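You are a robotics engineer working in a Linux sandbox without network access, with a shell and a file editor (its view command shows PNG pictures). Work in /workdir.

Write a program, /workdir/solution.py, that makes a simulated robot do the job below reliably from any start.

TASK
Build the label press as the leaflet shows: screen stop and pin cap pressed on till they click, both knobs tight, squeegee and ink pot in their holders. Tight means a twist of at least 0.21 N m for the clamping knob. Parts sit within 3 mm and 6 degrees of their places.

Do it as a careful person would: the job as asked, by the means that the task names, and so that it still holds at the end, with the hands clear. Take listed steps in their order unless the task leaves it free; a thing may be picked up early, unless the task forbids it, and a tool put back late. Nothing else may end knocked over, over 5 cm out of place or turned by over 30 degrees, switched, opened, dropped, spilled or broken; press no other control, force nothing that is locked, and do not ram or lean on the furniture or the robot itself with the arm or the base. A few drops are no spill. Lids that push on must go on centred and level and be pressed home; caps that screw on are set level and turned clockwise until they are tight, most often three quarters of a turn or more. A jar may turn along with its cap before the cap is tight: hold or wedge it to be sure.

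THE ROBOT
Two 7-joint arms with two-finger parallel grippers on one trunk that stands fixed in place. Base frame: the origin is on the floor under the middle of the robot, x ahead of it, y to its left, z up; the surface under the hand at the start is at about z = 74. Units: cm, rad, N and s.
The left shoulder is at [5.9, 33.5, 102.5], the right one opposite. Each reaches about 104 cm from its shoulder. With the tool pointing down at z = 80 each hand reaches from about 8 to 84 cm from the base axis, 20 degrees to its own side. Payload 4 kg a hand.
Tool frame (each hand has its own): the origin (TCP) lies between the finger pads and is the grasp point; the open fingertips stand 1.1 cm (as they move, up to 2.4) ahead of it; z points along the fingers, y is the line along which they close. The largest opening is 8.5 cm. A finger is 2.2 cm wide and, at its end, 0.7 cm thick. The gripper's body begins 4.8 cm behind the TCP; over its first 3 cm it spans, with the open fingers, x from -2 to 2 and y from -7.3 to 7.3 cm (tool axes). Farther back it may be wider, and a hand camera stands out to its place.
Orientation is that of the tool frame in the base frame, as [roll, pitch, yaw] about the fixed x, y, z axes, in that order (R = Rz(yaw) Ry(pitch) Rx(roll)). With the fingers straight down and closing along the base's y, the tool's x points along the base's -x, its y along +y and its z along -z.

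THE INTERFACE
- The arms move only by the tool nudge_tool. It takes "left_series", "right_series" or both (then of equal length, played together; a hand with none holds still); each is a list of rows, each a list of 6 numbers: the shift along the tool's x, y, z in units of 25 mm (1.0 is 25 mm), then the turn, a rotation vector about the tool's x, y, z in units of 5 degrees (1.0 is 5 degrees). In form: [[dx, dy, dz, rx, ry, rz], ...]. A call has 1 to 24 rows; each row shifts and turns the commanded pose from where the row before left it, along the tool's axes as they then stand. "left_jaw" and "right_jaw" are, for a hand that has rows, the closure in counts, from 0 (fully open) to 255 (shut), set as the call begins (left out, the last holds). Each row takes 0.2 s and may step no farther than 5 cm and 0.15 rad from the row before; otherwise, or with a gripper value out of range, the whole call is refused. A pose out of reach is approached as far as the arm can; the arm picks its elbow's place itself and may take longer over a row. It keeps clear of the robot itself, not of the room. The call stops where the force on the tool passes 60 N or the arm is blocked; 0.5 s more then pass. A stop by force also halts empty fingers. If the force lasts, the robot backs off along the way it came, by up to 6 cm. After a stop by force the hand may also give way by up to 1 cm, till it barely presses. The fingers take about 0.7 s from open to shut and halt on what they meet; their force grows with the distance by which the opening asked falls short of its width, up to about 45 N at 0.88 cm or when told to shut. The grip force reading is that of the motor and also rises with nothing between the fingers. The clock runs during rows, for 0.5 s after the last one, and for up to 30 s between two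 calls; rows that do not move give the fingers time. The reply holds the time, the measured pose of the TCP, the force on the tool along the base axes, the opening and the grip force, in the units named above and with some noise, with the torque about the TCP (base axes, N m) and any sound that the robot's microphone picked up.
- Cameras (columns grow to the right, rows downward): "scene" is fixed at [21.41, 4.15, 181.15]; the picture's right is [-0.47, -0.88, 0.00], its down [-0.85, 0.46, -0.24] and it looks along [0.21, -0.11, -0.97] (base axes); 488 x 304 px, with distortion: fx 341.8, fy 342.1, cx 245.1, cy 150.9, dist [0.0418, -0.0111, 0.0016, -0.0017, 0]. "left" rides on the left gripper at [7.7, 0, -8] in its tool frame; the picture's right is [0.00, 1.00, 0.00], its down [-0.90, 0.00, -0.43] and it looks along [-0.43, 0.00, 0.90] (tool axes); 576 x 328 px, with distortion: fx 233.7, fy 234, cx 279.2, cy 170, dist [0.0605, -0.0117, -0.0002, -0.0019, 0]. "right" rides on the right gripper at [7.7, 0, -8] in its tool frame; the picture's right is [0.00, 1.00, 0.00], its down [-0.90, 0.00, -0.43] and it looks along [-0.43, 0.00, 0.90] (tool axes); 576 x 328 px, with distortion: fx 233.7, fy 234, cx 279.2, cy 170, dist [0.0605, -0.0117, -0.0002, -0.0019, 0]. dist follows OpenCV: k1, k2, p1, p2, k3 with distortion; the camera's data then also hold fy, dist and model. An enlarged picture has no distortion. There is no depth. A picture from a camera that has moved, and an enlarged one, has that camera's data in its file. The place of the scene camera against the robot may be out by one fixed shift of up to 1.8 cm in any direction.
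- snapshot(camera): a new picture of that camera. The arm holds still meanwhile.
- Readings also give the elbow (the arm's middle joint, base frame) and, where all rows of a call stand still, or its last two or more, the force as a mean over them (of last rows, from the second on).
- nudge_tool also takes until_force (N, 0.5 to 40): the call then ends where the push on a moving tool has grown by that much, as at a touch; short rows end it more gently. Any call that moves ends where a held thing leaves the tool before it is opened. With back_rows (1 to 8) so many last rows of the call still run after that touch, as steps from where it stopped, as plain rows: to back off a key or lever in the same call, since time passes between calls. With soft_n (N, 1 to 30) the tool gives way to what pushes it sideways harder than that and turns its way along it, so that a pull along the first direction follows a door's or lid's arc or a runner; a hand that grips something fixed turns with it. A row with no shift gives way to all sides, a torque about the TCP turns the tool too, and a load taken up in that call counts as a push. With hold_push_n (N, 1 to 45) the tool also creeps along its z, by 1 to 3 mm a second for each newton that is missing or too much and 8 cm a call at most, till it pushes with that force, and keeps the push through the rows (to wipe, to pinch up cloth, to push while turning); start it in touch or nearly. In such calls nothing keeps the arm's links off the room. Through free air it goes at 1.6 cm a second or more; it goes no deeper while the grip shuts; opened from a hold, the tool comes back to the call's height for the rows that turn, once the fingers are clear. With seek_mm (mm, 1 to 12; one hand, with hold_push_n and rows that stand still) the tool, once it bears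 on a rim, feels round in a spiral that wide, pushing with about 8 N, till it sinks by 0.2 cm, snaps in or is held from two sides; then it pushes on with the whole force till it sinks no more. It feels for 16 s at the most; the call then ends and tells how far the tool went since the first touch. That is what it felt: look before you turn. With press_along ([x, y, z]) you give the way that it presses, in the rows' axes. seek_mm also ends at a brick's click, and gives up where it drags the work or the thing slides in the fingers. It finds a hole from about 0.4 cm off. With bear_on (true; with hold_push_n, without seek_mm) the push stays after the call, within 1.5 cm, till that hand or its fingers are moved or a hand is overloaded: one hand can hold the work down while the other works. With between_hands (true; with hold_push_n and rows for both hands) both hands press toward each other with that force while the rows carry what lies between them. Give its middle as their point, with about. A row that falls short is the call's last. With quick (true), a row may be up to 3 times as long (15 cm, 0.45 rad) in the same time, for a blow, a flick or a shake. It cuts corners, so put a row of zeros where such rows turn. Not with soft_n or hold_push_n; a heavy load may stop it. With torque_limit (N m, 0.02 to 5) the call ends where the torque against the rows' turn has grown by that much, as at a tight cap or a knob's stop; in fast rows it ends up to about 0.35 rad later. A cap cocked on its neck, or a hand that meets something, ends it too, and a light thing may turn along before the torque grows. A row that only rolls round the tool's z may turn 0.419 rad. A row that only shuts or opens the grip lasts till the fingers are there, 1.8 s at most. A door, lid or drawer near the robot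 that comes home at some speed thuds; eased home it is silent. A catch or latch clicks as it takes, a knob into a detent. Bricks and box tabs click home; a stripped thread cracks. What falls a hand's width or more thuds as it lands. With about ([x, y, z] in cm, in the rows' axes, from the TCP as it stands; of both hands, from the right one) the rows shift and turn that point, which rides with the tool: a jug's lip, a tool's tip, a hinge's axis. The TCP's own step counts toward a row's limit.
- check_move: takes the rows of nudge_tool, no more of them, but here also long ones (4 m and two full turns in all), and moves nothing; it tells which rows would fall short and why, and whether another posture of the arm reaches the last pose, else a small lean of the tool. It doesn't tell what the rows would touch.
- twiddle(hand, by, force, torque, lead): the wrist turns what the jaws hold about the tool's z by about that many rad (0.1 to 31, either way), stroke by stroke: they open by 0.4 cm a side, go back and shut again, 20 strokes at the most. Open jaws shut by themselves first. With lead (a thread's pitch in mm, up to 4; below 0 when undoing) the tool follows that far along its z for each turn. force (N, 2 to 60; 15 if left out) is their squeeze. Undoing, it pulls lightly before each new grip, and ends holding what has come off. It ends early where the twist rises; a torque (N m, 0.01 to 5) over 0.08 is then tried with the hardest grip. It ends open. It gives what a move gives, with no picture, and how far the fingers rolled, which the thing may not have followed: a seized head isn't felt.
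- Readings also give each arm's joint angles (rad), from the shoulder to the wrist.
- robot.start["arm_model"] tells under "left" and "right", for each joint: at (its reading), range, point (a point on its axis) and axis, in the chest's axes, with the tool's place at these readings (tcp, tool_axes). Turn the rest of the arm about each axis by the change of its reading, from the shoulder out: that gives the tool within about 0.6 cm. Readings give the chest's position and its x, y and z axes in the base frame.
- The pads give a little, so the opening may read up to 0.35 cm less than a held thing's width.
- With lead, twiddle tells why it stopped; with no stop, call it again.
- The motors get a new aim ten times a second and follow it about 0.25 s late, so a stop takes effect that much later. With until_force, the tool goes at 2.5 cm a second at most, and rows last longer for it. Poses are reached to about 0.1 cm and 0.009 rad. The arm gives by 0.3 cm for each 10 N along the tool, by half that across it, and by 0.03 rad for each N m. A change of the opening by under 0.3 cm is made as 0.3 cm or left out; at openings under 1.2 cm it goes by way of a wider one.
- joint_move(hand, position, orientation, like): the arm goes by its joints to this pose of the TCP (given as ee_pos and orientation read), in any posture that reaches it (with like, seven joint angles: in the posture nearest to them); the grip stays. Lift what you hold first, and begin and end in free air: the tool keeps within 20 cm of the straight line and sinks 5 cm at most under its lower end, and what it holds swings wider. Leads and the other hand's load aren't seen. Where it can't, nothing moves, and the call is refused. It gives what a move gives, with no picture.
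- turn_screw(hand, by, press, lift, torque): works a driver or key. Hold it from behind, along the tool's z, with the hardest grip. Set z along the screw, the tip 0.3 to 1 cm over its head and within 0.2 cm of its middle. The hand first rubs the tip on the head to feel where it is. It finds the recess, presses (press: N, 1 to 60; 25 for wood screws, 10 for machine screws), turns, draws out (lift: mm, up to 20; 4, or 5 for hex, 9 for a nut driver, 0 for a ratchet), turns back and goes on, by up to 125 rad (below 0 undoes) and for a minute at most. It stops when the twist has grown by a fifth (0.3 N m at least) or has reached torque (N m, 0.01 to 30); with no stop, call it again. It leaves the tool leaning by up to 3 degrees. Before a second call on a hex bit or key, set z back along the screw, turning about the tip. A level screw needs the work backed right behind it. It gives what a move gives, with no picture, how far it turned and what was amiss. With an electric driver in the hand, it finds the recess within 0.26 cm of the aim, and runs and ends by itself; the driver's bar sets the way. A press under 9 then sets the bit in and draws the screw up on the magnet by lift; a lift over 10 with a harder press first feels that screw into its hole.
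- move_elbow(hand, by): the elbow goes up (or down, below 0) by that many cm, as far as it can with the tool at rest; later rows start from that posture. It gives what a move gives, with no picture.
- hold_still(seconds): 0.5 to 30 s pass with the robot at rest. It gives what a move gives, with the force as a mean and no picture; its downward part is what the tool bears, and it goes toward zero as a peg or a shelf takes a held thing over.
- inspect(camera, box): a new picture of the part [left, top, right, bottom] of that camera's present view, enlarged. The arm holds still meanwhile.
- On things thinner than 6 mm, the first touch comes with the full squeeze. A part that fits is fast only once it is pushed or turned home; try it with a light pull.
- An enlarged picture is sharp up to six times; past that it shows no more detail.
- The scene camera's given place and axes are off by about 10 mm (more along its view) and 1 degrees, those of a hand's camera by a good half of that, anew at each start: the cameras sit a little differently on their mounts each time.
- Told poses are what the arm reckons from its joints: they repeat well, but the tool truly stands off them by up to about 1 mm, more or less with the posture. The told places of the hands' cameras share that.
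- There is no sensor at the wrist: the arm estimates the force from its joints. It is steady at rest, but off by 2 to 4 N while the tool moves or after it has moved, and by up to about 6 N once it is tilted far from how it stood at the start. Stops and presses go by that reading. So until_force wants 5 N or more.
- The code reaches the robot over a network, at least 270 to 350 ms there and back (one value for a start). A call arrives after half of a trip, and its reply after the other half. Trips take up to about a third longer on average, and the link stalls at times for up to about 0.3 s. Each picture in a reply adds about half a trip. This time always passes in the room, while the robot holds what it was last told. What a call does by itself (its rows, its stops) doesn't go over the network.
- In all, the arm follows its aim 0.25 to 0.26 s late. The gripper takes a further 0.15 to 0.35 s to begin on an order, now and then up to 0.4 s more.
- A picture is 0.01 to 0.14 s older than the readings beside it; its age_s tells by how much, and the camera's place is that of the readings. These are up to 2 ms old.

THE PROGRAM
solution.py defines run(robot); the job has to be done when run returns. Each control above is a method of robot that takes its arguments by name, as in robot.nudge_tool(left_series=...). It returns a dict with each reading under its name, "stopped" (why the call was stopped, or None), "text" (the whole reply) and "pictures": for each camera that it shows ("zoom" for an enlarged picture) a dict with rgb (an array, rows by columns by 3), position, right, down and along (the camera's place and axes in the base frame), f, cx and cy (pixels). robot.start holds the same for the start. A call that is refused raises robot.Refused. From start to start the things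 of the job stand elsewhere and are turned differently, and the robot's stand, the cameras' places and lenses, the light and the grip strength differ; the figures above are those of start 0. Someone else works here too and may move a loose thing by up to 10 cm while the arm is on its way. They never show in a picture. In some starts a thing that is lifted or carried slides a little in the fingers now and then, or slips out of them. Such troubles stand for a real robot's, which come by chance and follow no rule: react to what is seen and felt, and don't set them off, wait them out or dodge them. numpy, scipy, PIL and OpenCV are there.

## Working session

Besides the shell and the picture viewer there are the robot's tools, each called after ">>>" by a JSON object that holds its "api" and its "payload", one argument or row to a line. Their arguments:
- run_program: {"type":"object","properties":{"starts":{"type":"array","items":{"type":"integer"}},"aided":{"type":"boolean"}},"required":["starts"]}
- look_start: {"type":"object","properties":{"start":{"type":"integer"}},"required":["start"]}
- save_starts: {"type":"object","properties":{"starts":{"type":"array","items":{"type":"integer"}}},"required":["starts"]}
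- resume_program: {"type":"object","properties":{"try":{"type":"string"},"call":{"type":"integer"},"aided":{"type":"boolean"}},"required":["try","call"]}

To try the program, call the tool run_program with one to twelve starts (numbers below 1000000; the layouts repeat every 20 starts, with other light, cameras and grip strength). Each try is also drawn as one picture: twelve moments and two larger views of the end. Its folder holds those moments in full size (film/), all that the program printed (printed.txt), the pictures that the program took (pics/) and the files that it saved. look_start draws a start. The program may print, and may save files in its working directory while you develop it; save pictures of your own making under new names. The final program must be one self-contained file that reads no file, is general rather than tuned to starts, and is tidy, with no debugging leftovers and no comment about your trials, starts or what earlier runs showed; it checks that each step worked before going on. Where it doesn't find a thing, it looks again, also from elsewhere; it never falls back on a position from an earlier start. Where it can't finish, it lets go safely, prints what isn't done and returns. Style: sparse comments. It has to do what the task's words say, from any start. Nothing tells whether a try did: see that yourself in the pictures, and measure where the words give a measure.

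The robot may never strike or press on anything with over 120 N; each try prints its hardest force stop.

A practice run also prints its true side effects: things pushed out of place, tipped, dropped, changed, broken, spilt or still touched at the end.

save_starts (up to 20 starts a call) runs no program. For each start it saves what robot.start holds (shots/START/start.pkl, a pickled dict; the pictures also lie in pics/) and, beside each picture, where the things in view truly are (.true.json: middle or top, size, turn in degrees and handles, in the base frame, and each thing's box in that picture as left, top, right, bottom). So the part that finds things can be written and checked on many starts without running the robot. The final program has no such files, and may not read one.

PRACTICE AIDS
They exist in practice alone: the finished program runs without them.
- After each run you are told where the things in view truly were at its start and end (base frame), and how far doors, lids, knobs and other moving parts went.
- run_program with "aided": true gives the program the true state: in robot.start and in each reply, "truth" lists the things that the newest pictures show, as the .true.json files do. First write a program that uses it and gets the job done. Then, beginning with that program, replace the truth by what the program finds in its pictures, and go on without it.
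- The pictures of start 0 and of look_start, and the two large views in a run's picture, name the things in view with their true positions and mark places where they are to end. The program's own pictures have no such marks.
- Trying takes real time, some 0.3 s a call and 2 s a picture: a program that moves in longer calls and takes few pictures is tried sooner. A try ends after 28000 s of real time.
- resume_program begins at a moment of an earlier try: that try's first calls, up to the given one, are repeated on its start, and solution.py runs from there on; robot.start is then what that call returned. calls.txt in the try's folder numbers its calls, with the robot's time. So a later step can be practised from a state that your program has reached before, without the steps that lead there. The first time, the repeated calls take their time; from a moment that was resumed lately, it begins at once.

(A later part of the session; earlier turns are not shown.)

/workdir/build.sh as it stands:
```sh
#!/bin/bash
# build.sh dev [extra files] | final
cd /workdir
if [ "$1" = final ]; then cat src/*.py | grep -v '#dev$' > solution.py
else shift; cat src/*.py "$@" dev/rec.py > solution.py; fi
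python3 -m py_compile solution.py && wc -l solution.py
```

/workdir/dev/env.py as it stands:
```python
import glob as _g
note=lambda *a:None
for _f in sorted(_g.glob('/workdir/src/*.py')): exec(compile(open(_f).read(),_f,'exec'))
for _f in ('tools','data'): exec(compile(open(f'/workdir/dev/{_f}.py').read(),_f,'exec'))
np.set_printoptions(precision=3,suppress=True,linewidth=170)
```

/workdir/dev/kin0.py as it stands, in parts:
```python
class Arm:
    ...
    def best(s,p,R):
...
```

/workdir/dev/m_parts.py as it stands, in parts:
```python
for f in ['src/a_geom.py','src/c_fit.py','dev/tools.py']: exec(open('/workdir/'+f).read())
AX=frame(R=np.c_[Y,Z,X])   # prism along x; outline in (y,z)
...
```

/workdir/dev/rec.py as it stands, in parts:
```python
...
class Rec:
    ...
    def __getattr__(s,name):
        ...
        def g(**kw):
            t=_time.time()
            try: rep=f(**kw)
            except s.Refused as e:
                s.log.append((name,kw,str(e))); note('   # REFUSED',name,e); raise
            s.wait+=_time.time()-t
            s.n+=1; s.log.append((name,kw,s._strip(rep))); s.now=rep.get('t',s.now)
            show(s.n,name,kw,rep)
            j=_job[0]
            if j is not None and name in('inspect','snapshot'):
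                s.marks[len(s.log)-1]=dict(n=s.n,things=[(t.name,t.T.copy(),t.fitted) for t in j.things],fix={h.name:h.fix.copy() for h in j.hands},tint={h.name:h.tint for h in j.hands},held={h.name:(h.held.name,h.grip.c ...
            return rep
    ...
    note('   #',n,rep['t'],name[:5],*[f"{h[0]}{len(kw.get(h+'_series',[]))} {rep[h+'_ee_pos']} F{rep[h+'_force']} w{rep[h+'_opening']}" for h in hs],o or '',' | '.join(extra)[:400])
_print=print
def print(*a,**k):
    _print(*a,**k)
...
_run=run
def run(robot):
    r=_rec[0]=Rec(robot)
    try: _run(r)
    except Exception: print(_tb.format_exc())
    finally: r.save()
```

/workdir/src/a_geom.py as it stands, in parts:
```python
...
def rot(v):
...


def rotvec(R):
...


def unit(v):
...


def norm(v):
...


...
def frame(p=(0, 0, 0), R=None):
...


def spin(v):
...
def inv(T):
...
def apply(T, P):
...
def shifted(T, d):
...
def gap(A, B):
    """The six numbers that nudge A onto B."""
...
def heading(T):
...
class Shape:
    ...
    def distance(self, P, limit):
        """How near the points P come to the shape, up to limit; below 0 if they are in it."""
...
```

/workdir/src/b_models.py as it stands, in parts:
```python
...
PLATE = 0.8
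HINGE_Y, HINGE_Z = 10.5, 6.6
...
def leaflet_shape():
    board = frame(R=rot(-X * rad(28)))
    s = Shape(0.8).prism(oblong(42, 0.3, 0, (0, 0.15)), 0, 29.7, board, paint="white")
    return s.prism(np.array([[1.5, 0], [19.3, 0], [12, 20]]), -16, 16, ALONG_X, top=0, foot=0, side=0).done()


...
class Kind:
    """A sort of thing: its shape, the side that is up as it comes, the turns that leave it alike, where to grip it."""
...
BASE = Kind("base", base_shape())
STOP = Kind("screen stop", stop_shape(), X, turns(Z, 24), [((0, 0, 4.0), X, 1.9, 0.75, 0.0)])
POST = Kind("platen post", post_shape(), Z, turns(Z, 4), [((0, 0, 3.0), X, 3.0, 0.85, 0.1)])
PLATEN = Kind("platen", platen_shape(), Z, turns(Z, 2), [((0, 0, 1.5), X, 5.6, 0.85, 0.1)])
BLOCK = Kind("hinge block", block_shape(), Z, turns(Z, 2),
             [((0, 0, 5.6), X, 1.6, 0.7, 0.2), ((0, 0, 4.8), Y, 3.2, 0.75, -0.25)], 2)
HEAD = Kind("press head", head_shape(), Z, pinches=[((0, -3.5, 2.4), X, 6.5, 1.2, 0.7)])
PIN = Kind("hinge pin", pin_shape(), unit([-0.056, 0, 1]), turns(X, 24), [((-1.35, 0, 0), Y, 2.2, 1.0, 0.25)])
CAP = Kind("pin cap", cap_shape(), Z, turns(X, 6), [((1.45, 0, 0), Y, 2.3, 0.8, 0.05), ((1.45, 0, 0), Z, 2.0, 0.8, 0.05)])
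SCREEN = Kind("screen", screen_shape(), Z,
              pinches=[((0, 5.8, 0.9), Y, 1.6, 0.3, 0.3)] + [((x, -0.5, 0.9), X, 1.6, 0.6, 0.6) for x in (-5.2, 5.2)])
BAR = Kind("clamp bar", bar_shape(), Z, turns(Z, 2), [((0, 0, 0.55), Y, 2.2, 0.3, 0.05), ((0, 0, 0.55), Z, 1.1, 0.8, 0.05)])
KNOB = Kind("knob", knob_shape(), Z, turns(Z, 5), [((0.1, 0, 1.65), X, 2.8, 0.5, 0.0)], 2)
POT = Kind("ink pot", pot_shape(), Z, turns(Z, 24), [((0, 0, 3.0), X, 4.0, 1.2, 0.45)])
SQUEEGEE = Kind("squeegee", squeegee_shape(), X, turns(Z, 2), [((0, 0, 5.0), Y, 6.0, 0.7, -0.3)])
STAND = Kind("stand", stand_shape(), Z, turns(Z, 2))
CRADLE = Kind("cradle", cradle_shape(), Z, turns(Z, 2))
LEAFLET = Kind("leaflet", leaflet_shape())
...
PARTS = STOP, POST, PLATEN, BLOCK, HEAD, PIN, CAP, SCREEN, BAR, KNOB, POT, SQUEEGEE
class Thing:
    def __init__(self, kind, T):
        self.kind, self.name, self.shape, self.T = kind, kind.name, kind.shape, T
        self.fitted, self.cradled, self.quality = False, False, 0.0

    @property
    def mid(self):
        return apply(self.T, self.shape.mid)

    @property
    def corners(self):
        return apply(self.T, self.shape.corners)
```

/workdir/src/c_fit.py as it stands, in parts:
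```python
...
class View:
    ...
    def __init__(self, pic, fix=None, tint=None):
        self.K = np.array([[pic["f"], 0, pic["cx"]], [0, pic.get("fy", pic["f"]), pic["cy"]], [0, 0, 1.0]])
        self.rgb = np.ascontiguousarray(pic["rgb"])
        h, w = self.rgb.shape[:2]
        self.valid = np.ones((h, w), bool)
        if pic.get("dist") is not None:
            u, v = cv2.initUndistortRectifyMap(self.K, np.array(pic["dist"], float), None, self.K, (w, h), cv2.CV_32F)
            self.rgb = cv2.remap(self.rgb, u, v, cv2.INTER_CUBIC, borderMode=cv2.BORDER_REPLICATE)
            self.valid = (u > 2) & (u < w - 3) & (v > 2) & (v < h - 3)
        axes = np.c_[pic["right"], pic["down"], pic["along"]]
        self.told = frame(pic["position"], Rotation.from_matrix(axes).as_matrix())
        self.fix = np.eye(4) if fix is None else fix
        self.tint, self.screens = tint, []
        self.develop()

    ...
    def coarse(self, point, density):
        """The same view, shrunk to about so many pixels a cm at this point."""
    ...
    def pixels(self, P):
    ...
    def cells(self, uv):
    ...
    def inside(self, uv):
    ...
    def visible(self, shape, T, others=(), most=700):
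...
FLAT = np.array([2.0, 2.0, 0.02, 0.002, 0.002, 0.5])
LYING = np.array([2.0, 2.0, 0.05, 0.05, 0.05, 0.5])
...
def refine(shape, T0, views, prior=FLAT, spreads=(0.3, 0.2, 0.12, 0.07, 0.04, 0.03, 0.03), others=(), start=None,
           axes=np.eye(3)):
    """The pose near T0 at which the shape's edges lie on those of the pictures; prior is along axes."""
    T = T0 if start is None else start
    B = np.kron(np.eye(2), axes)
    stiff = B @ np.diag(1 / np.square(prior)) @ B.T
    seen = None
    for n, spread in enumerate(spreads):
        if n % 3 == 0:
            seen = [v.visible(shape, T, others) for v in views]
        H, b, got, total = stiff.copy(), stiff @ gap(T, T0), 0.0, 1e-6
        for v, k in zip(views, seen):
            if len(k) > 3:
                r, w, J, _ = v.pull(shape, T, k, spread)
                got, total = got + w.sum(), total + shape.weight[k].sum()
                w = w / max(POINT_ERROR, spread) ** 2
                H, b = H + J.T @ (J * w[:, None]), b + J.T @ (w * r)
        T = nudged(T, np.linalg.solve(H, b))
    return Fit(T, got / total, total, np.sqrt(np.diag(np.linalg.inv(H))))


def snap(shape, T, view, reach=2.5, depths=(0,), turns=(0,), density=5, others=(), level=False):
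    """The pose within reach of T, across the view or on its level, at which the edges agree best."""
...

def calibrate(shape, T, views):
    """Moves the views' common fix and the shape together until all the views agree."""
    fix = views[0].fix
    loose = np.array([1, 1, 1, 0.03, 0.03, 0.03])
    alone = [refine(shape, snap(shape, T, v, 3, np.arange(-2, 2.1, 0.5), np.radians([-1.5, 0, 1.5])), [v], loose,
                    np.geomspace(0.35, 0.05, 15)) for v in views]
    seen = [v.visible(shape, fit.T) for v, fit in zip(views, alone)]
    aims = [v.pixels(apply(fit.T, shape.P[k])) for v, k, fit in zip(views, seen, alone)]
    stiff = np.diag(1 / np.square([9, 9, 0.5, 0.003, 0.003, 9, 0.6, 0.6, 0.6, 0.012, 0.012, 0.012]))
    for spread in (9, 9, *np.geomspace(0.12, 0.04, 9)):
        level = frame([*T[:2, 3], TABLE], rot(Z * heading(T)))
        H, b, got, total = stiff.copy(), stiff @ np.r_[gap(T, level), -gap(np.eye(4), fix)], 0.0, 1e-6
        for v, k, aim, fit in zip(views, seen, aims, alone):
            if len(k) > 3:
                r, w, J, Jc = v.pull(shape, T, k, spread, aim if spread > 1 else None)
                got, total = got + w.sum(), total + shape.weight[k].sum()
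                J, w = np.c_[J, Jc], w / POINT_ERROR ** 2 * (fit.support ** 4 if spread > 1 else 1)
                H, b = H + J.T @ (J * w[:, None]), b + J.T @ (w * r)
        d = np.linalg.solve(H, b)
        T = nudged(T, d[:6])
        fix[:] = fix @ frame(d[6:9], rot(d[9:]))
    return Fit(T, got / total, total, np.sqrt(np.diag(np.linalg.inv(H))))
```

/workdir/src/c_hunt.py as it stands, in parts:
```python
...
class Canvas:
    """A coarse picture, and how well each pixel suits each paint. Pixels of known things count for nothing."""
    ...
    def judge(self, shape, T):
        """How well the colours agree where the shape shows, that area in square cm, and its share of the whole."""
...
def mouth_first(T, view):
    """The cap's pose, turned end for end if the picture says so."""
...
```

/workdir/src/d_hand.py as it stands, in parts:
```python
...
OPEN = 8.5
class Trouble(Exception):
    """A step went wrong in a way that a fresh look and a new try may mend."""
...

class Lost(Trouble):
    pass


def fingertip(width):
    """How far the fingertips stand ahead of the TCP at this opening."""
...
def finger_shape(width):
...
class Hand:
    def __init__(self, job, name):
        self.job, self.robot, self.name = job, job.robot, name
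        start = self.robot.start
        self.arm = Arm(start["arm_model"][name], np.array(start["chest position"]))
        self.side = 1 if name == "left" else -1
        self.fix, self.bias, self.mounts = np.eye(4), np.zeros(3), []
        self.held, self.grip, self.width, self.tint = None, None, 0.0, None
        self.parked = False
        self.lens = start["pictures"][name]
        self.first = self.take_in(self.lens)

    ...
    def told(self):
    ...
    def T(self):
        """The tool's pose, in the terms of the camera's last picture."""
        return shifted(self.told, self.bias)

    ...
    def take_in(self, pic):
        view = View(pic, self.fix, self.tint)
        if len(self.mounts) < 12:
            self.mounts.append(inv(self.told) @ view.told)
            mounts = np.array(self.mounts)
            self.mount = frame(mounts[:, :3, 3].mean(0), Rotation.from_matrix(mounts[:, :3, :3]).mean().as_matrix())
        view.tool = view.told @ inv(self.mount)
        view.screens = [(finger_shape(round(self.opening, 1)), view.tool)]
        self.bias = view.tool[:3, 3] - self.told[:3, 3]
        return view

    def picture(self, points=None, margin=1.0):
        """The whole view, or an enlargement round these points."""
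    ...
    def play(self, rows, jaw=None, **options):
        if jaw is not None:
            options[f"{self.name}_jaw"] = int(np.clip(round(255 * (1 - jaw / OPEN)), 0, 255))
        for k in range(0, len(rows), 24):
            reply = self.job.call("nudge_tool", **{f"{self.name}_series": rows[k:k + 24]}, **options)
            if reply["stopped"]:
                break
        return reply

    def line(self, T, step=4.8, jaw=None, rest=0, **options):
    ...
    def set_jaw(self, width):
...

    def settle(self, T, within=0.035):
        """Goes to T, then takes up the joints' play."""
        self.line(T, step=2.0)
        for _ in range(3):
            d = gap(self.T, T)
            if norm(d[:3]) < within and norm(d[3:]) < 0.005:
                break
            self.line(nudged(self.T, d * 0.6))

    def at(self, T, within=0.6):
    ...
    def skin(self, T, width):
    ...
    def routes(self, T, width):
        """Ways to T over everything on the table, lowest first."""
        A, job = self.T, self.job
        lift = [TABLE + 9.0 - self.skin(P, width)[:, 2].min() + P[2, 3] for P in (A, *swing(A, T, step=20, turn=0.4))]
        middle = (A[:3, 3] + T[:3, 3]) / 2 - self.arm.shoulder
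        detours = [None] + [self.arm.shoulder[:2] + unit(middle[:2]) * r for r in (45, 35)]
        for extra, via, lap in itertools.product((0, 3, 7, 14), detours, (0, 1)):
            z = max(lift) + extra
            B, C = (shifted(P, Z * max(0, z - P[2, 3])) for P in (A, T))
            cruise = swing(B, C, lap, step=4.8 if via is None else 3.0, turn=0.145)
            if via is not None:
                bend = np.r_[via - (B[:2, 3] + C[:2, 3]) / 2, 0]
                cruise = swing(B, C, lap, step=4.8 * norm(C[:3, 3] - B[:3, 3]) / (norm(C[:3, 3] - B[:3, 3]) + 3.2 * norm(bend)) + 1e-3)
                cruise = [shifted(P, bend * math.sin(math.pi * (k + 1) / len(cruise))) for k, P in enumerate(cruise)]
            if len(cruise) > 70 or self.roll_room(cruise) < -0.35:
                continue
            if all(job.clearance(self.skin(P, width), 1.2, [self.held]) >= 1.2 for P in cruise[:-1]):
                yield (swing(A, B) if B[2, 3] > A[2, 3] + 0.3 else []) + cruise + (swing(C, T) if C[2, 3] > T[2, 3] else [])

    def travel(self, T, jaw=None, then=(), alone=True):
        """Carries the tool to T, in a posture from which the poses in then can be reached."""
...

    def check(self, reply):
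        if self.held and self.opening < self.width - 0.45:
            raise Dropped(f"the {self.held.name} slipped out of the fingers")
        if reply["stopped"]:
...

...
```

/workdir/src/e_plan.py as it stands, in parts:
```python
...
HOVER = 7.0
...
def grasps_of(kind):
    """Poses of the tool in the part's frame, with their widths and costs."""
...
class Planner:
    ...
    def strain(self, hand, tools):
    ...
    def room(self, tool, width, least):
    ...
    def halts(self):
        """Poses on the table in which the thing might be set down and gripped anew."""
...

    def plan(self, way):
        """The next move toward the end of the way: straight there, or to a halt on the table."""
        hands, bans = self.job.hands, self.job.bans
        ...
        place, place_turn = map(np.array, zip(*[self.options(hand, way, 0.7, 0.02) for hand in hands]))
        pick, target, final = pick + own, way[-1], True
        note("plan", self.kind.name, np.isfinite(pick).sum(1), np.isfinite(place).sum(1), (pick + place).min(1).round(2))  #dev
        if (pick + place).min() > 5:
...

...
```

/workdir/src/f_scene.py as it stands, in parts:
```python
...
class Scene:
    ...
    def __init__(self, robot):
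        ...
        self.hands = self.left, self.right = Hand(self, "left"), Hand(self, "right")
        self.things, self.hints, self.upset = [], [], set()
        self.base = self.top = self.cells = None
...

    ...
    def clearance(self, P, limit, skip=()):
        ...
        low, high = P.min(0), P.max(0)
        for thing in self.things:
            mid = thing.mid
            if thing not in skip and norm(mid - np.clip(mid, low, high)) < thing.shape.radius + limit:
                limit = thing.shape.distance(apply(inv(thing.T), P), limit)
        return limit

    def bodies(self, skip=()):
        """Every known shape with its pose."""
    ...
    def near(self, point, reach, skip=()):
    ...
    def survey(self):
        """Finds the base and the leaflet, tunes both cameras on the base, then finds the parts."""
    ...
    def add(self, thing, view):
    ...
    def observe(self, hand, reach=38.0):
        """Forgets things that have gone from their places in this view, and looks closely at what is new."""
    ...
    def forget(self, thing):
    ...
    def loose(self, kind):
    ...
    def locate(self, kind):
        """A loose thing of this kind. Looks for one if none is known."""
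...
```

View /workdir/view/a.png

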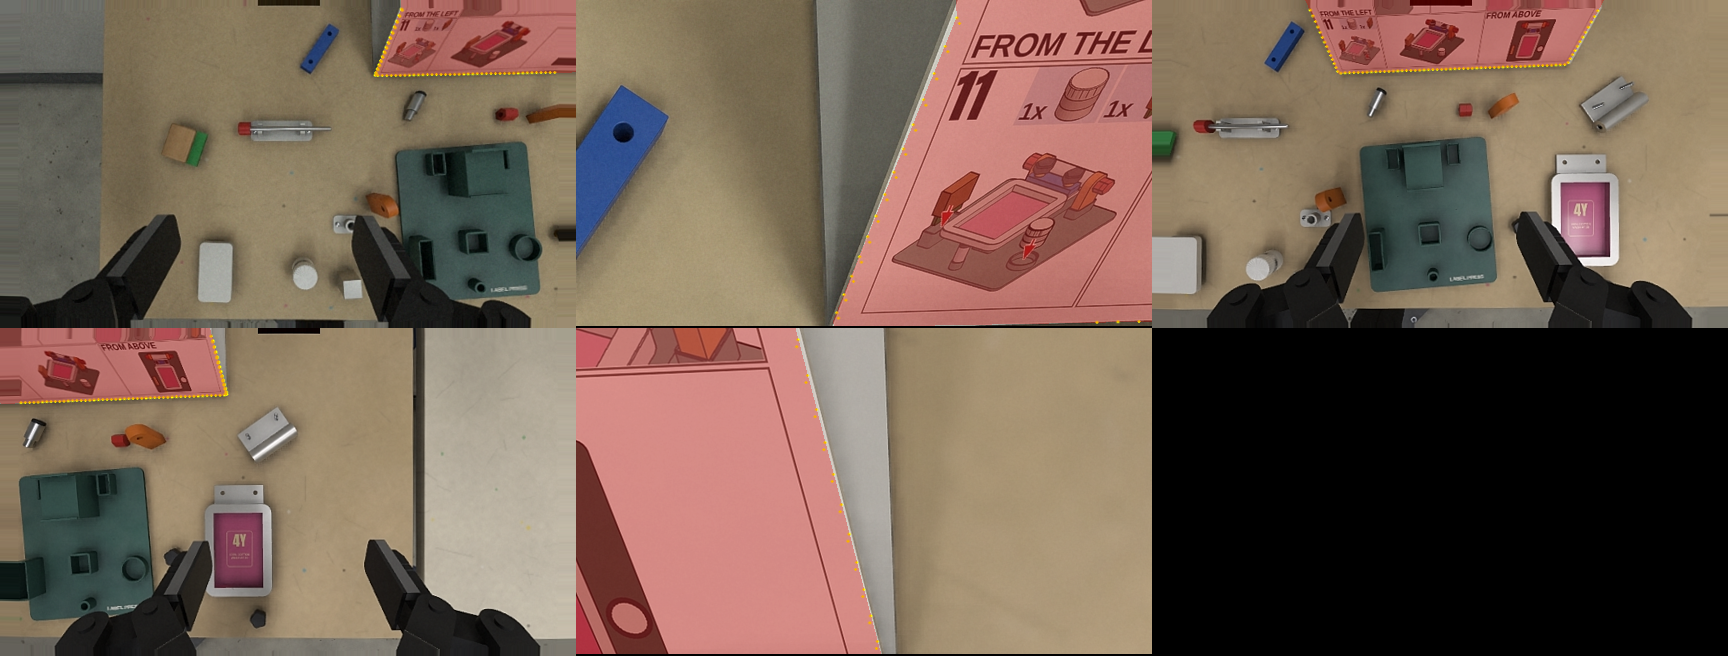

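```bash
cd /workdir; python3 - <<'E'
import re
def sub(f,a,b,n=1):
    s=open(f).read(); assert s.count(a)>=1,(f,a); open(f,'w').write(s.replace(a,b) if n==0 else s.replace(a,b,n))
sub('src/b_models.py','np.array([[1.5, 0], [19.3, 0], [12, 20]]), -16, 16,','np.array([[0, 0], [19.3, 0], [11, 20]]), -21.4, 21.4,')
f='src/c_fit.py'
sub(f,'self.tint, self.screens = tint, []','self.tint, self.mount, self.fingers = tint, np.eye(4), []')
sub(f,'''    @property
    def eye(self):''','''    @property
    def tool(self):
        return self.told @ inv(self.mount)

    @property
    def screens(self):
        return [(shape, self.tool) for shape in self.fingers]

    @property
    def eye(self):''')
sub(f,'''           axes=np.eye(3)):
    """The pose near T0 at which the shape's edges lie on those of the pictures; prior is along axes."""
    T = T0 if start is None else start
    B = np.kron(np.eye(2), axes)
    stiff = B @ np.diag(1 / np.square(prior)) @ B.T
''','''           about=None):
    """The pose near T0 at which the shape's edges lie on those of the pictures; prior holds in the frame about."""
    T = T0 if start is None else start
    about = frame(apply(T0, shape.mid)) if about is None else about
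    B = np.kron(np.eye(2), about[:3, :3].T)
    B[:3, 3:] = about[:3, :3].T @ np.cross(np.eye(3), about[:3, 3] - T0[:3, 3]).T
    stiff = B.T @ np.diag(1 / np.square(prior)) @ B
''')
sub(f,'''def calibrate(shape, T, views):''','''def best_of(shape, poses, view, others=(), density=10, penalties=0):
    """Of these poses, all much alike, the one whose edges the picture shows best."""
    poses = np.array(poses)
    middle = poses[len(poses) // 2]
    small = view.coarse(apply(middle, shape.mid), density)
    k = small.visible(shape, middle, others, 160)
    uv, ahead = (small.pixels(P @ poses[:, :3, :3].transpose(0, 2, 1) + poses[:, None, :3, 3])
                 for P in (shape.P[k], shape.P[k] + 0.01 * shape.tangent[k]))
    way = np.round(np.arctan2(*(ahead - uv).T[::-1]).T * 8 / math.pi + 4).astype(int) % 8
    score = np.where(small.inside(uv), small.edges[(way, *small.cells(uv))], 0.1) @ shape.weight[k]
    return poses[(score / (shape.weight[k].sum() + 1e-6) - penalties).argmax()]


def calibrate(shape, T, views):''')
f='src/d_hand.py'
sub(f,'self.fix, self.bias, self.mounts = np.eye(4), np.zeros(3), []','self.fix, self.offset, self.bias, self.mounts = np.eye(4), np.eye(4), np.zeros(3), []')
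sub(f,'''        """The tool's pose, in the terms of the camera's last picture."""
        return shifted(self.told, self.bias)''','''        """The tool's pose, in the terms of the camera's last picture; offset is what the base's look has added."""
        return self.offset @ shifted(self.told, self.bias)''')
sub(f,'''        view.tool = view.told @ inv(self.mount)
        view.screens = [(finger_shape(round(self.opening, 1)), view.tool)]
        self.bias = view.tool[:3, 3] - self.told[:3, 3]
''','''        view.mount, view.fingers = self.mount, [finger_shape(round(self.opening, 1))]
        self.bias = view.tool[:3, 3] - self.told[:3, 3]
        view.told = self.offset @ view.told
''')
sub(f,'''        self.parked = False
        for route''','''        self.parked, self.offset = False, np.eye(4)
        for route''')
sub(f,'job.clearance(self.skin(P, width), 1.2, [self.held])','job.clearance(self.skin(P, width), 1.2, [self.held])')
f='src/f_scene.py'
sub(f,'''        for thing in self.things:
            mid = thing.mid
            if thing not in skip and norm(mid - np.clip(mid, low, high)) < thing.shape.radius + limit:
                limit = thing.shape.distance(apply(inv(thing.T), P), limit)
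''','''        for shape, T in self.bodies(skip):
            mid = apply(T, shape.mid)
            if norm(mid - np.clip(mid, low, high)) < shape.radius + limit:
                limit = shape.distance(apply(inv(T), P), limit)
''')
sub(f,"self.things, self.hints, self.upset = [], [], set()","self.things, self.hints, self.upset, self.bans = [], [], set(), {}")
f='src/e_plan.py'
sub(f,'''    def plan(self, way):
        """The next move toward the end of the way: straight there, or to a halt on the table."""''','''    def plan(self, way, finishers):
        """The next move toward the end of the way: straight there, or to a halt on the table."""''')
sub(f,'''        pick, target, final = pick + own, way[-1], True
''','''        place[[hand not in finishers for hand in hands]] += 20
        pick, target, final = pick + own, way[-1], True
''')
E
cat > src/g_move.py <<'E'


# ---------------------------------------------------------------- taking things and setting them down

FINE = 0.12, 0.08, 0.05, 0.04, 0.03, 0.03
IN_HAND = np.array([0.12, 0.05, 0.08, 0.012, 0.03, 0.012])


class Handler(Scene):
    def relook(self, hand, thing):
        """Refits a loose thing from close by, and tells whether it is still there."""
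        view, shape = hand.picture(thing.corners, 2.0), thing.shape
        others = self.near(thing.mid, 10, [thing])
        canvas = Canvas(view, thing.mid, 7, top=self.top)
        level = (thing.kind.alike[:, :3, :3] @ thing.kind.rests[0][2, :3] @ thing.T[2, :3]).max() > 0.999
        prior = FLAT if level or thing.cradled else LYING
        step = np.clip(0.3 / shape.radius, 0.02, 0.1)
        fits = [refine(shape, T, [view], prior, others=others)
                for T in (thing.T, snap(shape, thing.T, view, 0.8, turns=(-step, 0, step), density=9, others=others, level=True))]
        colours = [canvas.judge(shape, fit.T)[0] for fit in fits]
        fit, colour = max(zip(fits, colours), key=lambda pair: 2 * pair[0].support + pair[1])
        note("relook", thing.name, gap(thing.T, fit.T).round(2), round(fit.support, 2), round(colour, 2))  #dev
        if fit.support < 0.2 or fit.support + 0.5 * colour < 0.42:
            return False
        thing.T = mouth_first(fit.T, view) if thing.kind is CAP else fit.T
        return True

    def pick(self, planner, plan):
        thing, hand = planner.thing, plan.hand
        before = thing.T
        hand.travel(shifted(before @ plan.grasp, Z * HOVER), OPEN, [before @ plan.grasp])
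        if not self.relook(hand, thing):
            self.forget(thing)
            self.observe(hand, 24)
            raise Moved(f"the {thing.name} is no longer where it lay")
        tool = thing.T @ plan.grasp
        spares = [s for s in (2.4, 1.6, 0.9) if all(planner.room(shifted(tool, Z * h), plan.width + s, 0.05 * s) for h in (0, 1.5, 3.5))]
        if not spares or norm(gap(before, thing.T)[3:]) > 0.3:
            raise Moved(f"the {thing.name} lies otherwise than was thought")
        hand.check(hand.line(shifted(tool, Z * (thing.corners[:, 2].max() + 4 - tool[2, 3])), jaw=plan.width + spares[0], rest=2))
        reply = hand.line(tool, until_force=9)
        if reply["stopped"] or not hand.at(tool, 0.35):
            hand.line(shifted(hand.T, Z * HOVER))
            raise Trouble(f"the fingers met something on their way to the {thing.name}")
        hand.settle(tool, 0.08)
        hand.set_jaw(0)
        hand.still(0.4)
        if not -0.65 < hand.opening - plan.width < 0.35:
            hand.set_jaw(plan.width + spares[0])
            hand.line(shifted(hand.T, Z * HOVER))
            self.forget(thing)
            raise Trouble(f"the fingers missed the {thing.name}")
        self.things.remove(thing)
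        hand.held, hand.grip, hand.width, thing.cradled = thing, inv(plan.grasp), hand.opening, False
        hand.check(hand.line(shifted(hand.T, Z * 2), step=1))
        hand.check(hand.line(shifted(hand.T, Z * (HOVER - 2)), step=2.5))
        self.regard(hand, [hand.picture(hand.load, 1.0)])

    def regard(self, hand, views):
        """Finds how the held thing sits in the fingers."""
        hand.check()
        shape, tool, view = hand.held.shape, views[-1].tool, views[-1]
        T = tool @ hand.grip
        about = tool @ frame([0, 0, fingertip(hand.width) - 0.8])
        others = self.near(apply(T, shape.mid), 4, [hand.held])
        steps = np.array(list(itertools.product(np.arange(-1.5, 1.51, 0.15), np.arange(-0.45, 1.51, 0.15), np.arange(-6, 6.1) * 0.05)))
        poses = [about @ frame([x, 0, z], rot(Y * a)) @ inv(about) @ T for x, z, a in steps]
        slid = best_of(shape, poses, view, others, 11, 0.03 * np.linalg.norm(steps * (1, 1, 4), axis=1))
        fit = refine(shape, T, views, IN_HAND, FINE + FINE[-3:], others, about=about)
        other = refine(shape, slid, views, IN_HAND * (2, 1, 2, 1, 2, 1), FINE + FINE[-3:], others, about=about)
        note("regard", hand.held.name, *[(gap(inv(about) @ T @ inv(T) @ about, inv(about) @ f.T @ inv(T) @ about).round(2), round(f.support, 2)) for f in (fit, other)])  #dev
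        if other.support > fit.support + 0.06:
            fit = other
        hand.grip = inv(tool) @ fit.T
        return fit

    def let_go(self, hand, spare, away=Z * HOVER):
        """Opens the fingers and draws them away. The thing is known where it was left."""
        thing, hand.held = hand.held, None
        thing.T = hand.T @ hand.grip
        hand.set_jaw(hand.width + 0.25 + spare)
        hand.still(0.2)
        self.things.append(thing)
        hand.line(shifted(hand.T, unit(away) * 2), step=1)
        hand.line(shifted(hand.T, away - unit(away) * 2), step=2.5)
        return thing

    def set_down(self, hand, target):
        tool = target @ inv(hand.grip)
        hand.travel(shifted(tool, Z * 3), then=[tool])
        self.regard(hand, [hand.picture(hand.load, 1.0)])
        tool = target @ inv(hand.grip)
        hand.check(hand.line(shifted(tool, Z * 1.0), step=2))
        hand.push(-Z * 1.15, 6)
        thing = self.let_go(hand, 0.9)
        thing.T = frame([*thing.T[:2, 3], target[2, 3]], target[:3, :3])

    def fetch(self, kind, way, finishers):
        """Takes a part, regripping it on the table where need be, so that it can go along the way."""
        for _ in range(8):
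            planner = Planner(self, self.locate(kind))
            plan = planner.plan(way, finishers)
            try:
                self.pick(planner, plan)
                if plan.final:
                    return plan
                self.set_down(plan.hand, plan.target)
            except Moved as trouble:
                print(trouble)
            except Trouble:
                self.shun(plan)
                raise
        raise Trouble(f"the {kind.name} could not be taken")

    def shun(self, plan):
        """Makes this grasp, and those near it, less welcome from now on."""
        kind, hand, j = plan.key
        G = grasps_of(kind)[0]
        for k in np.flatnonzero(np.trace(G[:, :3, :3] @ G[j, :3, :3].T, axis1=1, axis2=2) > 2.85):
            self.bans[kind, hand, k] = self.bans.get((kind, hand, k), 0) + 1.5

    def unload(self, hand):
        """Leaves the hand empty and clear of the work."""
        if hand.held and hand.opening > hand.width - 0.45:
            hand.line(shifted(hand.T, Z * 4), step=1, until_force=15)
            planner = Planner(self, hand.held)
            hand.held.T = hand.T @ hand.grip
            for target in planner.refuges(hand)[:3]:
                try:
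                    return self.set_down(hand, target)
                except Dropped:
                    break
                except Trouble:
                    continue
            else:
                hand.push(-Z * (hand.load[:, 2].min() - self.level), 6)
                self.upset.add(hand.held.kind)
                self.forget(self.let_go(hand, 0.9))
        if hand.held:
            self.upset.add(hand.held.kind)
            self.hints.append(hand.load.mean(0))
            hand.held = None
E
cat > src/h_job.py <<'E'


# ---------------------------------------------------------------- the job

class Seat:
    """A part's place on the base: the way that it goes in, how deep, and what it is lined up with."""

    def __init__(self, kind, place, depth, way=-Z, guide=None, free=False, drop=0.0, top=None):
        self.kind, self.place, self.depth, self.way = kind, frame(place), depth, way
        self.guide, self.free, self.drop, self.top = guide, free, drop, top
        self.thing = None


def seats():
    stop, post = Seat(STOP, (0, -10.7, PLATE), 1.6, free=True), Seat(POST, (0, -3.2, PLATE), 1.8)
    platen = Seat(PLATEN, (0, -3.2, 3.8), 1.0)
    blocks = [Seat(BLOCK, (x, HINGE_Y, PLATE), 1.8) for x in (-5.35, 5.35)]
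    head = Seat(HEAD, (0, HINGE_Y, 5.3), 2.9)
    pin = Seat(PIN, (-6.15, HINGE_Y, HINGE_Z), 13.65, X, free=True)
    cap = Seat(CAP, (6.2, HINGE_Y, HINGE_Z), 1.3, -X, pin, free=True)
    screen = Seat(SCREEN, (0, -1.6, 6.1), 2.6, guide=head)
    bar = Seat(BAR, (0, 7, 6.5), 2.2, guide=head, drop=0.5)
    knobs = [Seat(KNOB, (x, 7, 7.6), 1.1, guide=head, free=True) for x in (-3, 3)]
    pot, squeegee = Seat(POT, (8.9, -5, PLATE), 1.2, free=True), Seat(SQUEEGEE, (-9.3, -5, PLATE), 3.0)
    return [stop, post, platen, *blocks, head, pin, cap, screen, bar, *knobs, pot, squeegee]


class Job(Handler):
    def __init__(self, robot):
        super().__init__(robot)
        self.seats = seats()

    def goal(self, seat, near=None):
        """Where the part belongs; of the poses that are alike, the one nearest to near."""
        T = self.base.T @ seat.place
        if seat.guide and seat.guide.thing:
            T = self.goal(seat.guide, seat.guide.thing.T)
            T = seat.guide.thing.T @ inv(T) @ self.base.T @ seat.place
        if near is None:
            return T
        T = max(T @ seat.kind.alike, key=lambda P: np.trace(P[:3, :3].T @ near[:3, :3]))
        if seat.free:
            axis = np.abs(seat.way)
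            T = T @ spin(axis * (rotvec(T[:3, :3].T @ near[:3, :3]) @ axis))
        return T

    def way(self, seat):
        return self.base.T[:3, :3] @ seat.way

    def register(self, hand, views):
        """Corrects the hand's pose by the look of the base, so that both are known in the same terms."""
        others = self.bodies([self.base])
        prior = np.array([0.25, 0.25, 0.15, 0.006, 0.006, 0.01])
        about = frame(views[0].eye)
        fit = refine(BASE.shape, self.base.T, views[:1], prior, (0.3, 0.25, 0.2, 0.15, 0.1, 0.08), others, about=about)
        fit = refine(BASE.shape, self.base.T, views, prior, FINE[1:], others, fit.T, about)
        note("register", gap(self.base.T, fit.T).round(3), round(fit.support, 2), round(fit.count), fit.sigma.round(3))  #dev
        if fit.support < 0.3:
            return False
        move = self.base.T @ inv(fit.T)
        hand.offset = move @ hand.offset
        for view in views:
            view.told = move @ view.told
        return True

    def sight(self, hand, seat):
        """Looks at the held part and its seat together."""
        mouth = apply(self.goal(seat), seat.kind.shape.mid)
        views = [hand.picture(), hand.picture(np.r_[hand.load, [mouth]], 1.5)]
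        if not self.register(hand, views):
            raise Trouble("the base is not where it was")
        self.regard(hand, views[1:])

    def aim(self, hand, seat, back):
        """The tool's pose that holds the part so far before its place."""
        return shifted(self.goal(seat, hand.T @ hand.grip), -self.way(seat) * back) @ inv(hand.grip)

    def short(self, hand, seat):
        """How far the held part still has to go."""
        return (self.goal(seat) - hand.T @ hand.grip)[:3, 3] @ self.way(seat)

    def line_up(self, hand, seat):
        for back in (0.7, 0.7, 0.7):
            self.sight(hand, seat)
            tool = self.aim(hand, seat, seat.depth + back)
            off = gap(hand.T @ hand.grip, tool @ hand.grip)
            note("line up", off.round(3))  #dev
            hand.settle(tool)
            if norm(off[:3]) < 0.12 and norm(off[3:]) < 0.02:
                return

    def insert(self, hand, seat):
        way = self.way(seat)
        hand.push(way * (self.short(hand, seat) - seat.drop + 0.15), 8)
        note("short", round(self.short(hand, seat), 2))  #dev
        if self.short(hand, seat) > seat.drop + 0.12:
            hand.bear(way, 12, 3)
            note("short", round(self.short(hand, seat), 2))  #dev
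        if self.short(hand, seat) > seat.drop + 0.25:
            raise Trouble(f"the {seat.kind.name} does not go in")

    def present(self, seat, finishers=None):
        """Brings a part before its seat."""
        goal, way = self.goal(seat), self.way(seat)
        path = [shifted(goal, -way * back + Z * up) for back, up in ((seat.depth + 2, 3), (seat.depth + 2, 0), (seat.depth / 2 + 0.5, 0), (seat.drop, 0))]
        plan = self.fetch(seat.kind, path, finishers or self.hands)
        hand = plan.hand
        tool = shifted(plan.target, way * seat.drop) @ inv(hand.grip)
        try:
            hand.travel(shifted(tool, -way * (seat.depth + 2)), then=[shifted(tool, -way * seat.drop)])
        except Trouble:
            self.shun(plan)
            raise
        return hand

    def leave(self, hand, seat):
        thing = self.let_go(hand, 0.6)
        thing.T, thing.fitted, seat.thing = self.goal(seat, thing.T), True, thing
        self.examine(hand, seat)

    def examine(self, hand, seat):
        thing = seat.thing
        hand.set_jaw(OPEN)
        views = [hand.picture(), hand.picture(thing.corners, 1.5)]
        self.register(hand, views)
        fit = refine(thing.shape, thing.T, views, np.array([0.1, 0.1, 0.3, 0.02, 0.02, 0.03]), FINE, self.near(thing.mid, 10, [thing]))
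        note("examine", thing.name, gap(inv(self.base.T) @ thing.T, inv(self.base.T) @ fit.T).round(3), round(fit.support, 2))  #dev

    def fit_plain(self, seat):
        hand = self.present(seat)
        self.line_up(hand, seat)
        self.insert(hand, seat)
        self.leave(hand, seat)

    def fit_stop(self, seat):
        hand = self.present(seat)
        self.line_up(hand, seat)
        hand.push(self.way(seat) * (self.short(hand, seat) + 0.2), 8)
        note("short", round(self.short(hand, seat), 2))  #dev
        hand.push(self.way(seat) * (self.short(hand, seat) + 1.0), 28)
        note("short", round(self.short(hand, seat), 2))  #dev
        hand.push(-self.way(seat) * 0.6, 40)
        self.leave(hand, seat)

    def build(self):
        if self.base is None:
            self.survey()
        for seat in self.seats[:6]:
            if seat.thing is None:
                checkpoint(self)  #dev
                {STOP: self.fit_stop}.get(seat.kind, self.fit_plain)(seat)


def run(robot):
    job = Job(robot)
    job = restore(job)  #dev
    job.build()
E
python3 - <<'E'
def sub(f,a,b,n=1):
    s=open(f).read(); assert s.count(a)>=1,(f,a); open(f,'w').write(s.replace(a,b) if n==0 else s.replace(a,b,n))
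f='/workdir/src/d_hand.py'
sub(f,'''class Lost(Trouble):''','''class Moved(Trouble):
    pass


class Lost(Trouble):''')
sub(f,'''    def settle(self, T, within=0.035):''','''    def still(self, seconds):
        return self.play([[0.0] * 6] * round(seconds / 0.2))

    def push(self, shift, force, step=0.25):
        """Moves straight on, slowly, till the push has grown by force."""
        reply = self.line(shifted(self.T, shift), step=max(step, norm(shift) / 24 + 1e-3), until_force=force)
        self.check()
        return reply

    def bear(self, way, force, seek):
        """Presses along the way, and feels round for the hole within seek mm."""
        reply = self.play([[0.0] * 6] * 3, hold_push_n=force, seek_mm=seek, press_along=(way @ self.T[:3, :3]).tolist())
        self.check()
        return reply

    def settle(self, T, within=0.035):''')
sub(f,'''    def check(self, reply):''','''    def check(self, reply=None):''')
sub(f,'''        if reply["stopped"]:
            raise Trouble(f"the {self.name} arm was''','''        if reply and reply["stopped"]:
            raise Trouble(f"the {self.name} arm was''')
sub(f,'''    @property
    def camera(self):''','''    @property
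    def load(self):
        """The held thing's corners."""
        return apply(self.T @ self.grip, self.held.shape.corners)

    @property
    def camera(self):''')
f='/workdir/src/e_plan.py'
sub(f,'''    def plan(self, way, finishers):''','''    def refuges(self, hand):
        """The halts at which the hand can set the thing down as it holds it now, easiest first."""
        found = []
        for T in self.halts():
            T = max(T @ self.kind.alike, key=lambda P: P[2, :3] @ hand.grip[2, :3] * -1 - abs(P[2, :3] @ hand.grip[1, :3]))
            for P in (T, frame(T[:3, 3]) @ spin(Z * math.pi) @ frame(R=T[:3, :3])):
                tool = P @ inv(hand.grip)
                found.append((self.strain(hand, tool[None])[0] + norm(gap(hand.T, tool) * (0.02, 0.02, 0, 0.3, 0.3, 0.3)), P, tool))
        found.sort(key=lambda f: f[0])
        return [P for cost, P, tool in found[:40] if cost < np.inf and self.room(tool, hand.width + 1, 0.0)]

    def plan(self, way, finishers):''')
f='/workdir/dev/rec.py'
s=open(f).read()
s=s.replace("_print=print\n",'''import os as _os
_named={}
def _names(robot):
    d={'robot':robot}
    for k,v in list(globals().items()):
        if isinstance(v,Kind): d['K'+k]=v; d['S'+k]=v.shape
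        if isinstance(v,type) and v.__module__==Kind.__module__: d['C'+k]=v
    return d
class _P(_pickle.Pickler):
    def persistent_id(s,o): return s.ids.get(id(o))
class _U(_pickle.Unpickler):
    def persistent_load(s,k): return s.names[k]
def checkpoint(job):
    r=_rec[0]; note('CHECKPOINT',r.n)
    with open('state_%d.pkl'%r.n,'wb') as f:
        p=_P(f); p.ids={id(v):k for k,v in _names(job.robot).items()}
        firsts=[h.first for h in job.hands]
        for h in job.hands: h.first=None
        p.dump(job)
        for h,v in zip(job.hands,firsts): h.first=v
def restore(job): return job
def _load(robot,path):
    u=_U(open(path,'rb')); u.names=_names(robot); job=u.load(); job.state.update(robot.start); _job[0]=job
    _rec[0].n=int(path.split('_')[-1][:-4]); return job
_print=print
''',1)
s=s.replace('''    try: _run(r)
''','''    global Job
    if 'RESUME' in globals() and robot.start['t']>0:
        job=_load(r,RESUME); real=Job; Job=lambda robot:job
        if 'AFTER' in globals(): AFTER(job)
    try: _run(r)
''')
s=s.replace("held={h.name","offset={h.name:h.offset.copy() for h in j.hands},held={h.name")
open(f,'w').write(s)
E
cat > /tmp/t2.py <<'E'
exec(open('/workdir/dev/env.py').read())
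note=lambda *a:print('   ',*a)
class R:
    Refused=Exception
    def __init__(s,start): s.start=start
K={k.name:k for k in (*PARTS,BASE,LEAFLET,STAND,CRADLE)}
for n in (25,30):
    w=pickle.load(open(f'/workdir/runs/008_start{n}/world.pkl','rb'))
    job=Job(R(w['start'])); job.top=w['top']; job.level=w['level']
    job.things=[Thing(K[a],T) for a,T,q in w['things']]; job.base=job.things[0]
    print(n,job.base.T[:3,3],np.degrees(heading(job.base.T)))
    for seat in job.seats:
        for it in range(4):
            t=time.time()
            goal,way=job.goal(seat),job.way(seat)
            path=[shifted(goal,-way*back+Z*up) for back,up in ((seat.depth+2,3),(seat.depth+2,0),(seat.depth/2+.5,0),(seat.drop,0))]
            th=job.loose(seat.kind)[0]
            try: p=Planner(job,th).plan(path,job.hands)
            except Trouble as e: print(e); p=None; break
            a,b=th.T@p.grasp,p.target@p.grasp
            print(th.name,th.mid[:2].round(0),p.hand.name,p.final,p.width,'pick z',a[:3,2].round(2),'x',a[:3,0].round(2),'place z',b[:3,2].round(2),'x',b[:3,0].round(2),'%.1fs'%(time.time()-t))
            th.T=p.target
            if p.final: break
        th.T=job.goal(seat,th.T); th.fitted=True; seat.thing=th
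E
python3 /tmp/t2.py
```

```text
25 [ 34.266 -28.842  73.908] -93.61408003705472
    plan screen stop [60 62] [72 64] [1.43 1.43]
screen stop [32. -1.] left True 1.9 pick z [-0.16  0.47 -0.87] x [ 0.27 -0.82 -0.5 ] place z [ 0.82 -0.28 -0.5 ] x [ 0.47 -0.16  0.87] 0.5s
    plan platen post [64 64] [58 58] [0.25 0.25]
platen post [24. 13.] right True 3.0 pick z [-0.01 -0.26 -0.97] x [ 0.05  0.96 -0.26] place z [-0.26  0.02 -0.97] x [ 0.96 -0.06 -0.26] 0.5s
    plan platen [62 56] [68 48] [0.01 0.24]
platen [24.  4.] left True 5.6 pick z [-0. -0. -1.] x [-0.66 -0.75  0.  ] place z [-0.  0. -1.] x [ 1.   -0.06 -0.  ] 0.4s
    plan hinge block [ 40 132] [136 120] [0.59 0.  ]
hinge block [ 56. -32.] right True 1.6 pick z [ 0.  0. -1.] x [-0.87 -0.49 -0.  ] place z [-0.  0. -1.] x [ 1.   -0.06 -0.  ] 0.8s
    plan hinge block [ 54 144] [ 48 120] [1.01 0.23]
hinge block [ 30. -47.] right True 3.2 pick z [-0.19  0.17 -0.97] x [ 0.72 -0.64 -0.26] place z [-0.02 -0.26 -0.97] x [ 0.06  0.96 -0.26] 0.7s
    plan press head [ 0 33] [21 24] [inf  0.]
press head [ 56. -55.] right True 6.5 pick z [-0.  0. -1.] x [-0.96 -0.27  0.  ] place z [-0.  0. -1.] x [ 1.   -0.06 -0.  ] 0.2s
    plan hinge pin [120  96] [68 68] [0.02 0.  ]
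hinge pin [51. -2.] right True 2.2 pick z [-0. -0. -1.] x [ 0.  1. -0.] place z [-0. -0. -1.] x [ 0.06  1.   -0.  ] 0.8s
    plan pin cap [ 0 46] [ 0 96] [inf  0.]
pin cap [ 47. -44.] right True 2.3 pick z [-0.  0. -1.] x [-0.01  1.    0.  ] place z [-0. -0. -1.] x [ 0.06  1.   -0.  ] 0.4s
    plan screen [0 6] [ 6 10] [ inf 0.01]
screen [ 33. -73.] right True 1.6 pick z [-0.  0. -1.] x [ 0.85  0.53 -0.  ] place z [-0. -0. -1.] x [ 0.06  1.   -0.  ] 0.1s
    plan clamp bar [8 8] [0 2] [ inf 0.67]
clamp bar [ 25. -11.] right True 2.2 pick z [ 0.  0. -1.] x [ 1.   -0.05  0.  ] place z [-0. -0. -1.] x [ 0.06  1.   -0.  ] 0.1s
    plan knob [ 7 48] [54 54] [0.9  0.01]
knob [ 37. -46.] right True 2.8 pick z [-0.  0. -1.] x [0.57 0.82 0.  ] place z [-0. -0. -1.] x [ 0.37  0.93 -0.  ] 0.4s
    plan knob [ 0 48] [39 54] [inf  0.]
knob [ 57. -72.] right True 2.8 pick z [ 0.  0. -1.] x [-0.06 -1.   -0.  ] place z [-0. -0. -1.] x [ 0.37  0.93 -0.  ] 0.3s
    plan ink pot [64 64] [ 0 56] [ inf 0.69]
ink pot [45. 22.] right True 4.0 pick z [ 0.5  -0.02 -0.87] x [-0.87  0.03 -0.5 ] place z [-0.1   0.49 -0.87] x [ 0.17 -0.85 -0.5 ] 1.0s
    plan squeegee [92 84] [90 90] [2.05 2.7 ]
squeegee [39.  8.] left True 6.0 pick z [-0.36 -0.61 -0.71] x [-0.36 -0.61  0.71] place z [-0.04 -0.71 -0.71] x [ 0.04  0.71 -0.71] 0.5s
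30 [ 39.138 -28.121  73.859] -89.64512267872892
    plan screen stop [42 62] [72 64] [1.43 1.43]
screen stop [26.  7.] left True 1.9 pick z [-0.4   0.3  -0.87] x [ 0.7  -0.51 -0.5 ] place z [-0.61 -0.62 -0.5 ] x [-0.35 -0.36  0.87] 0.4s
    plan platen post [64 64] [58 58] [0.21 0.16]
platen post [50.  9.] right True 3.0 pick z [ 0. -0. -1.] x [ 0.98 -0.21  0.  ] place z [-0.  0. -1.] x [ 0.01 -1.   -0.  ] 0.4s
    plan platen [62 62] [68 48] [0.22 0.14]
platen [41. -4.] right True 5.6 pick z [ 0.  0. -1.] x [-0.89  0.45 -0.  ] place z [-0. -0. -1.] x [ 1.    0.01 -0.  ] 0.4s
    plan hinge block [  0 122] [110 110] [inf  0.]
hinge block [ 57. -45.] right True 1.6 pick z [ 0.  0. -1.] x [ 0.99 -0.14  0.  ] place z [ 0.  0. -1.] x [1.   0.01 0.  ] 0.7s
    plan hinge block [ 10 114] [ 36 120] [inf  0.]
hinge block [ 59. -36.] right True 3.2 pick z [ 0.  0. -1.] x [ 0.9  -0.44  0.  ] place z [-0.  0. -1.] x [ 0.01 -1.   -0.  ] 0.6s
    plan press head [ 0 30] [21 24] [ inf 0.13]
press head [ 55. -63.] right True 6.5 pick z [-0.  0. -1.] x [-0.96  0.28  0.  ] place z [-0. -0. -1.] x [ 1.    0.01 -0.  ] 0.1s
    plan hinge pin [120  96] [68 68] [0.23 0.  ]
hinge pin [51. -2.] right True 2.2 pick z [-0. -0. -1.] x [ 0.01  1.   -0.  ] place z [ 0. -0. -1.] x [-0.01  1.   -0.  ] 0.7s
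    plan pin cap [ 0 56] [ 0 96] [inf  0.]
pin cap [ 45. -48.] right True 2.3 pick z [ 0.  0. -1.] x [-0.24 -0.97 -0.  ] place z [-0. -0. -1.] x [ 0.01 -1.    0.  ] 0.4s
    plan screen [0 6] [ 6 10] [inf  0.]
screen [ 32. -67.] right True 1.6 pick z [-0.  0. -1.] x [-0.96 -0.28  0.  ] place z [ 0. -0. -1.] x [-0.01  1.   -0.  ] 0.0s
    plan clamp bar [8 4] [0 2] [inf inf]
    relay 0.18 [30.   0.  73.9] [0. 0. 1.]
clamp bar [ 21. -17.] left False 2.2 pick z [-0.  0. -1.] x [ 0.14 -0.99 -0.  ] place z [ 0.  0. -1.] x [-1.  0. -0.] 0.2s
    plan clamp bar [8 8] [0 2] [ inf 0.18]
clamp bar [30.  0.] right True 2.2 pick z [ 0.  0. -1.] x [-1.  0. -0.] place z [ 0. -0. -1.] x [-0.01  1.   -0.  ] 0.1s
    plan knob [14 48] [48 54] [1.   0.03]
knob [ 35. -48.] right True 2.8 pick z [ 0.  0. -1.] x [0.47 0.88 0.  ] place z [ 0. -0. -1.] x [-0.81  0.58 -0.  ] 0.4s
    plan knob [27 42] [39 54] [0.7  0.27]
knob [ 25. -49.] right True 2.8 pick z [-0.16  0.2  -0.97] x [ 0.6  -0.76 -0.26] place z [-0.21  0.15 -0.97] x [ 0.78 -0.56 -0.26] 0.3s
    plan ink pot [64 64] [ 0 64] [ inf 0.27]
ink pot [22. -7.] right True 4.0 pick z [-0.22 -0.14 -0.97] x [ 0.81  0.52 -0.26] place z [-0.07  0.25 -0.97] x [ 0.26 -0.93 -0.26] 0.9s
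    plan squeegee [72 92] [90 90] [ inf 1.43]
squeegee [39.  8.] right True 6.0 pick z [ 0.24 -0.44 -0.87] x [ 0.41 -0.76  0.5 ] place z [ 0.01 -0.87 -0.5 ] x [-0.    0.5  -0.87] 0.5s
```

```bash
cd /workdir; ./build.sh dev
```

```text
1933 solution.py
```

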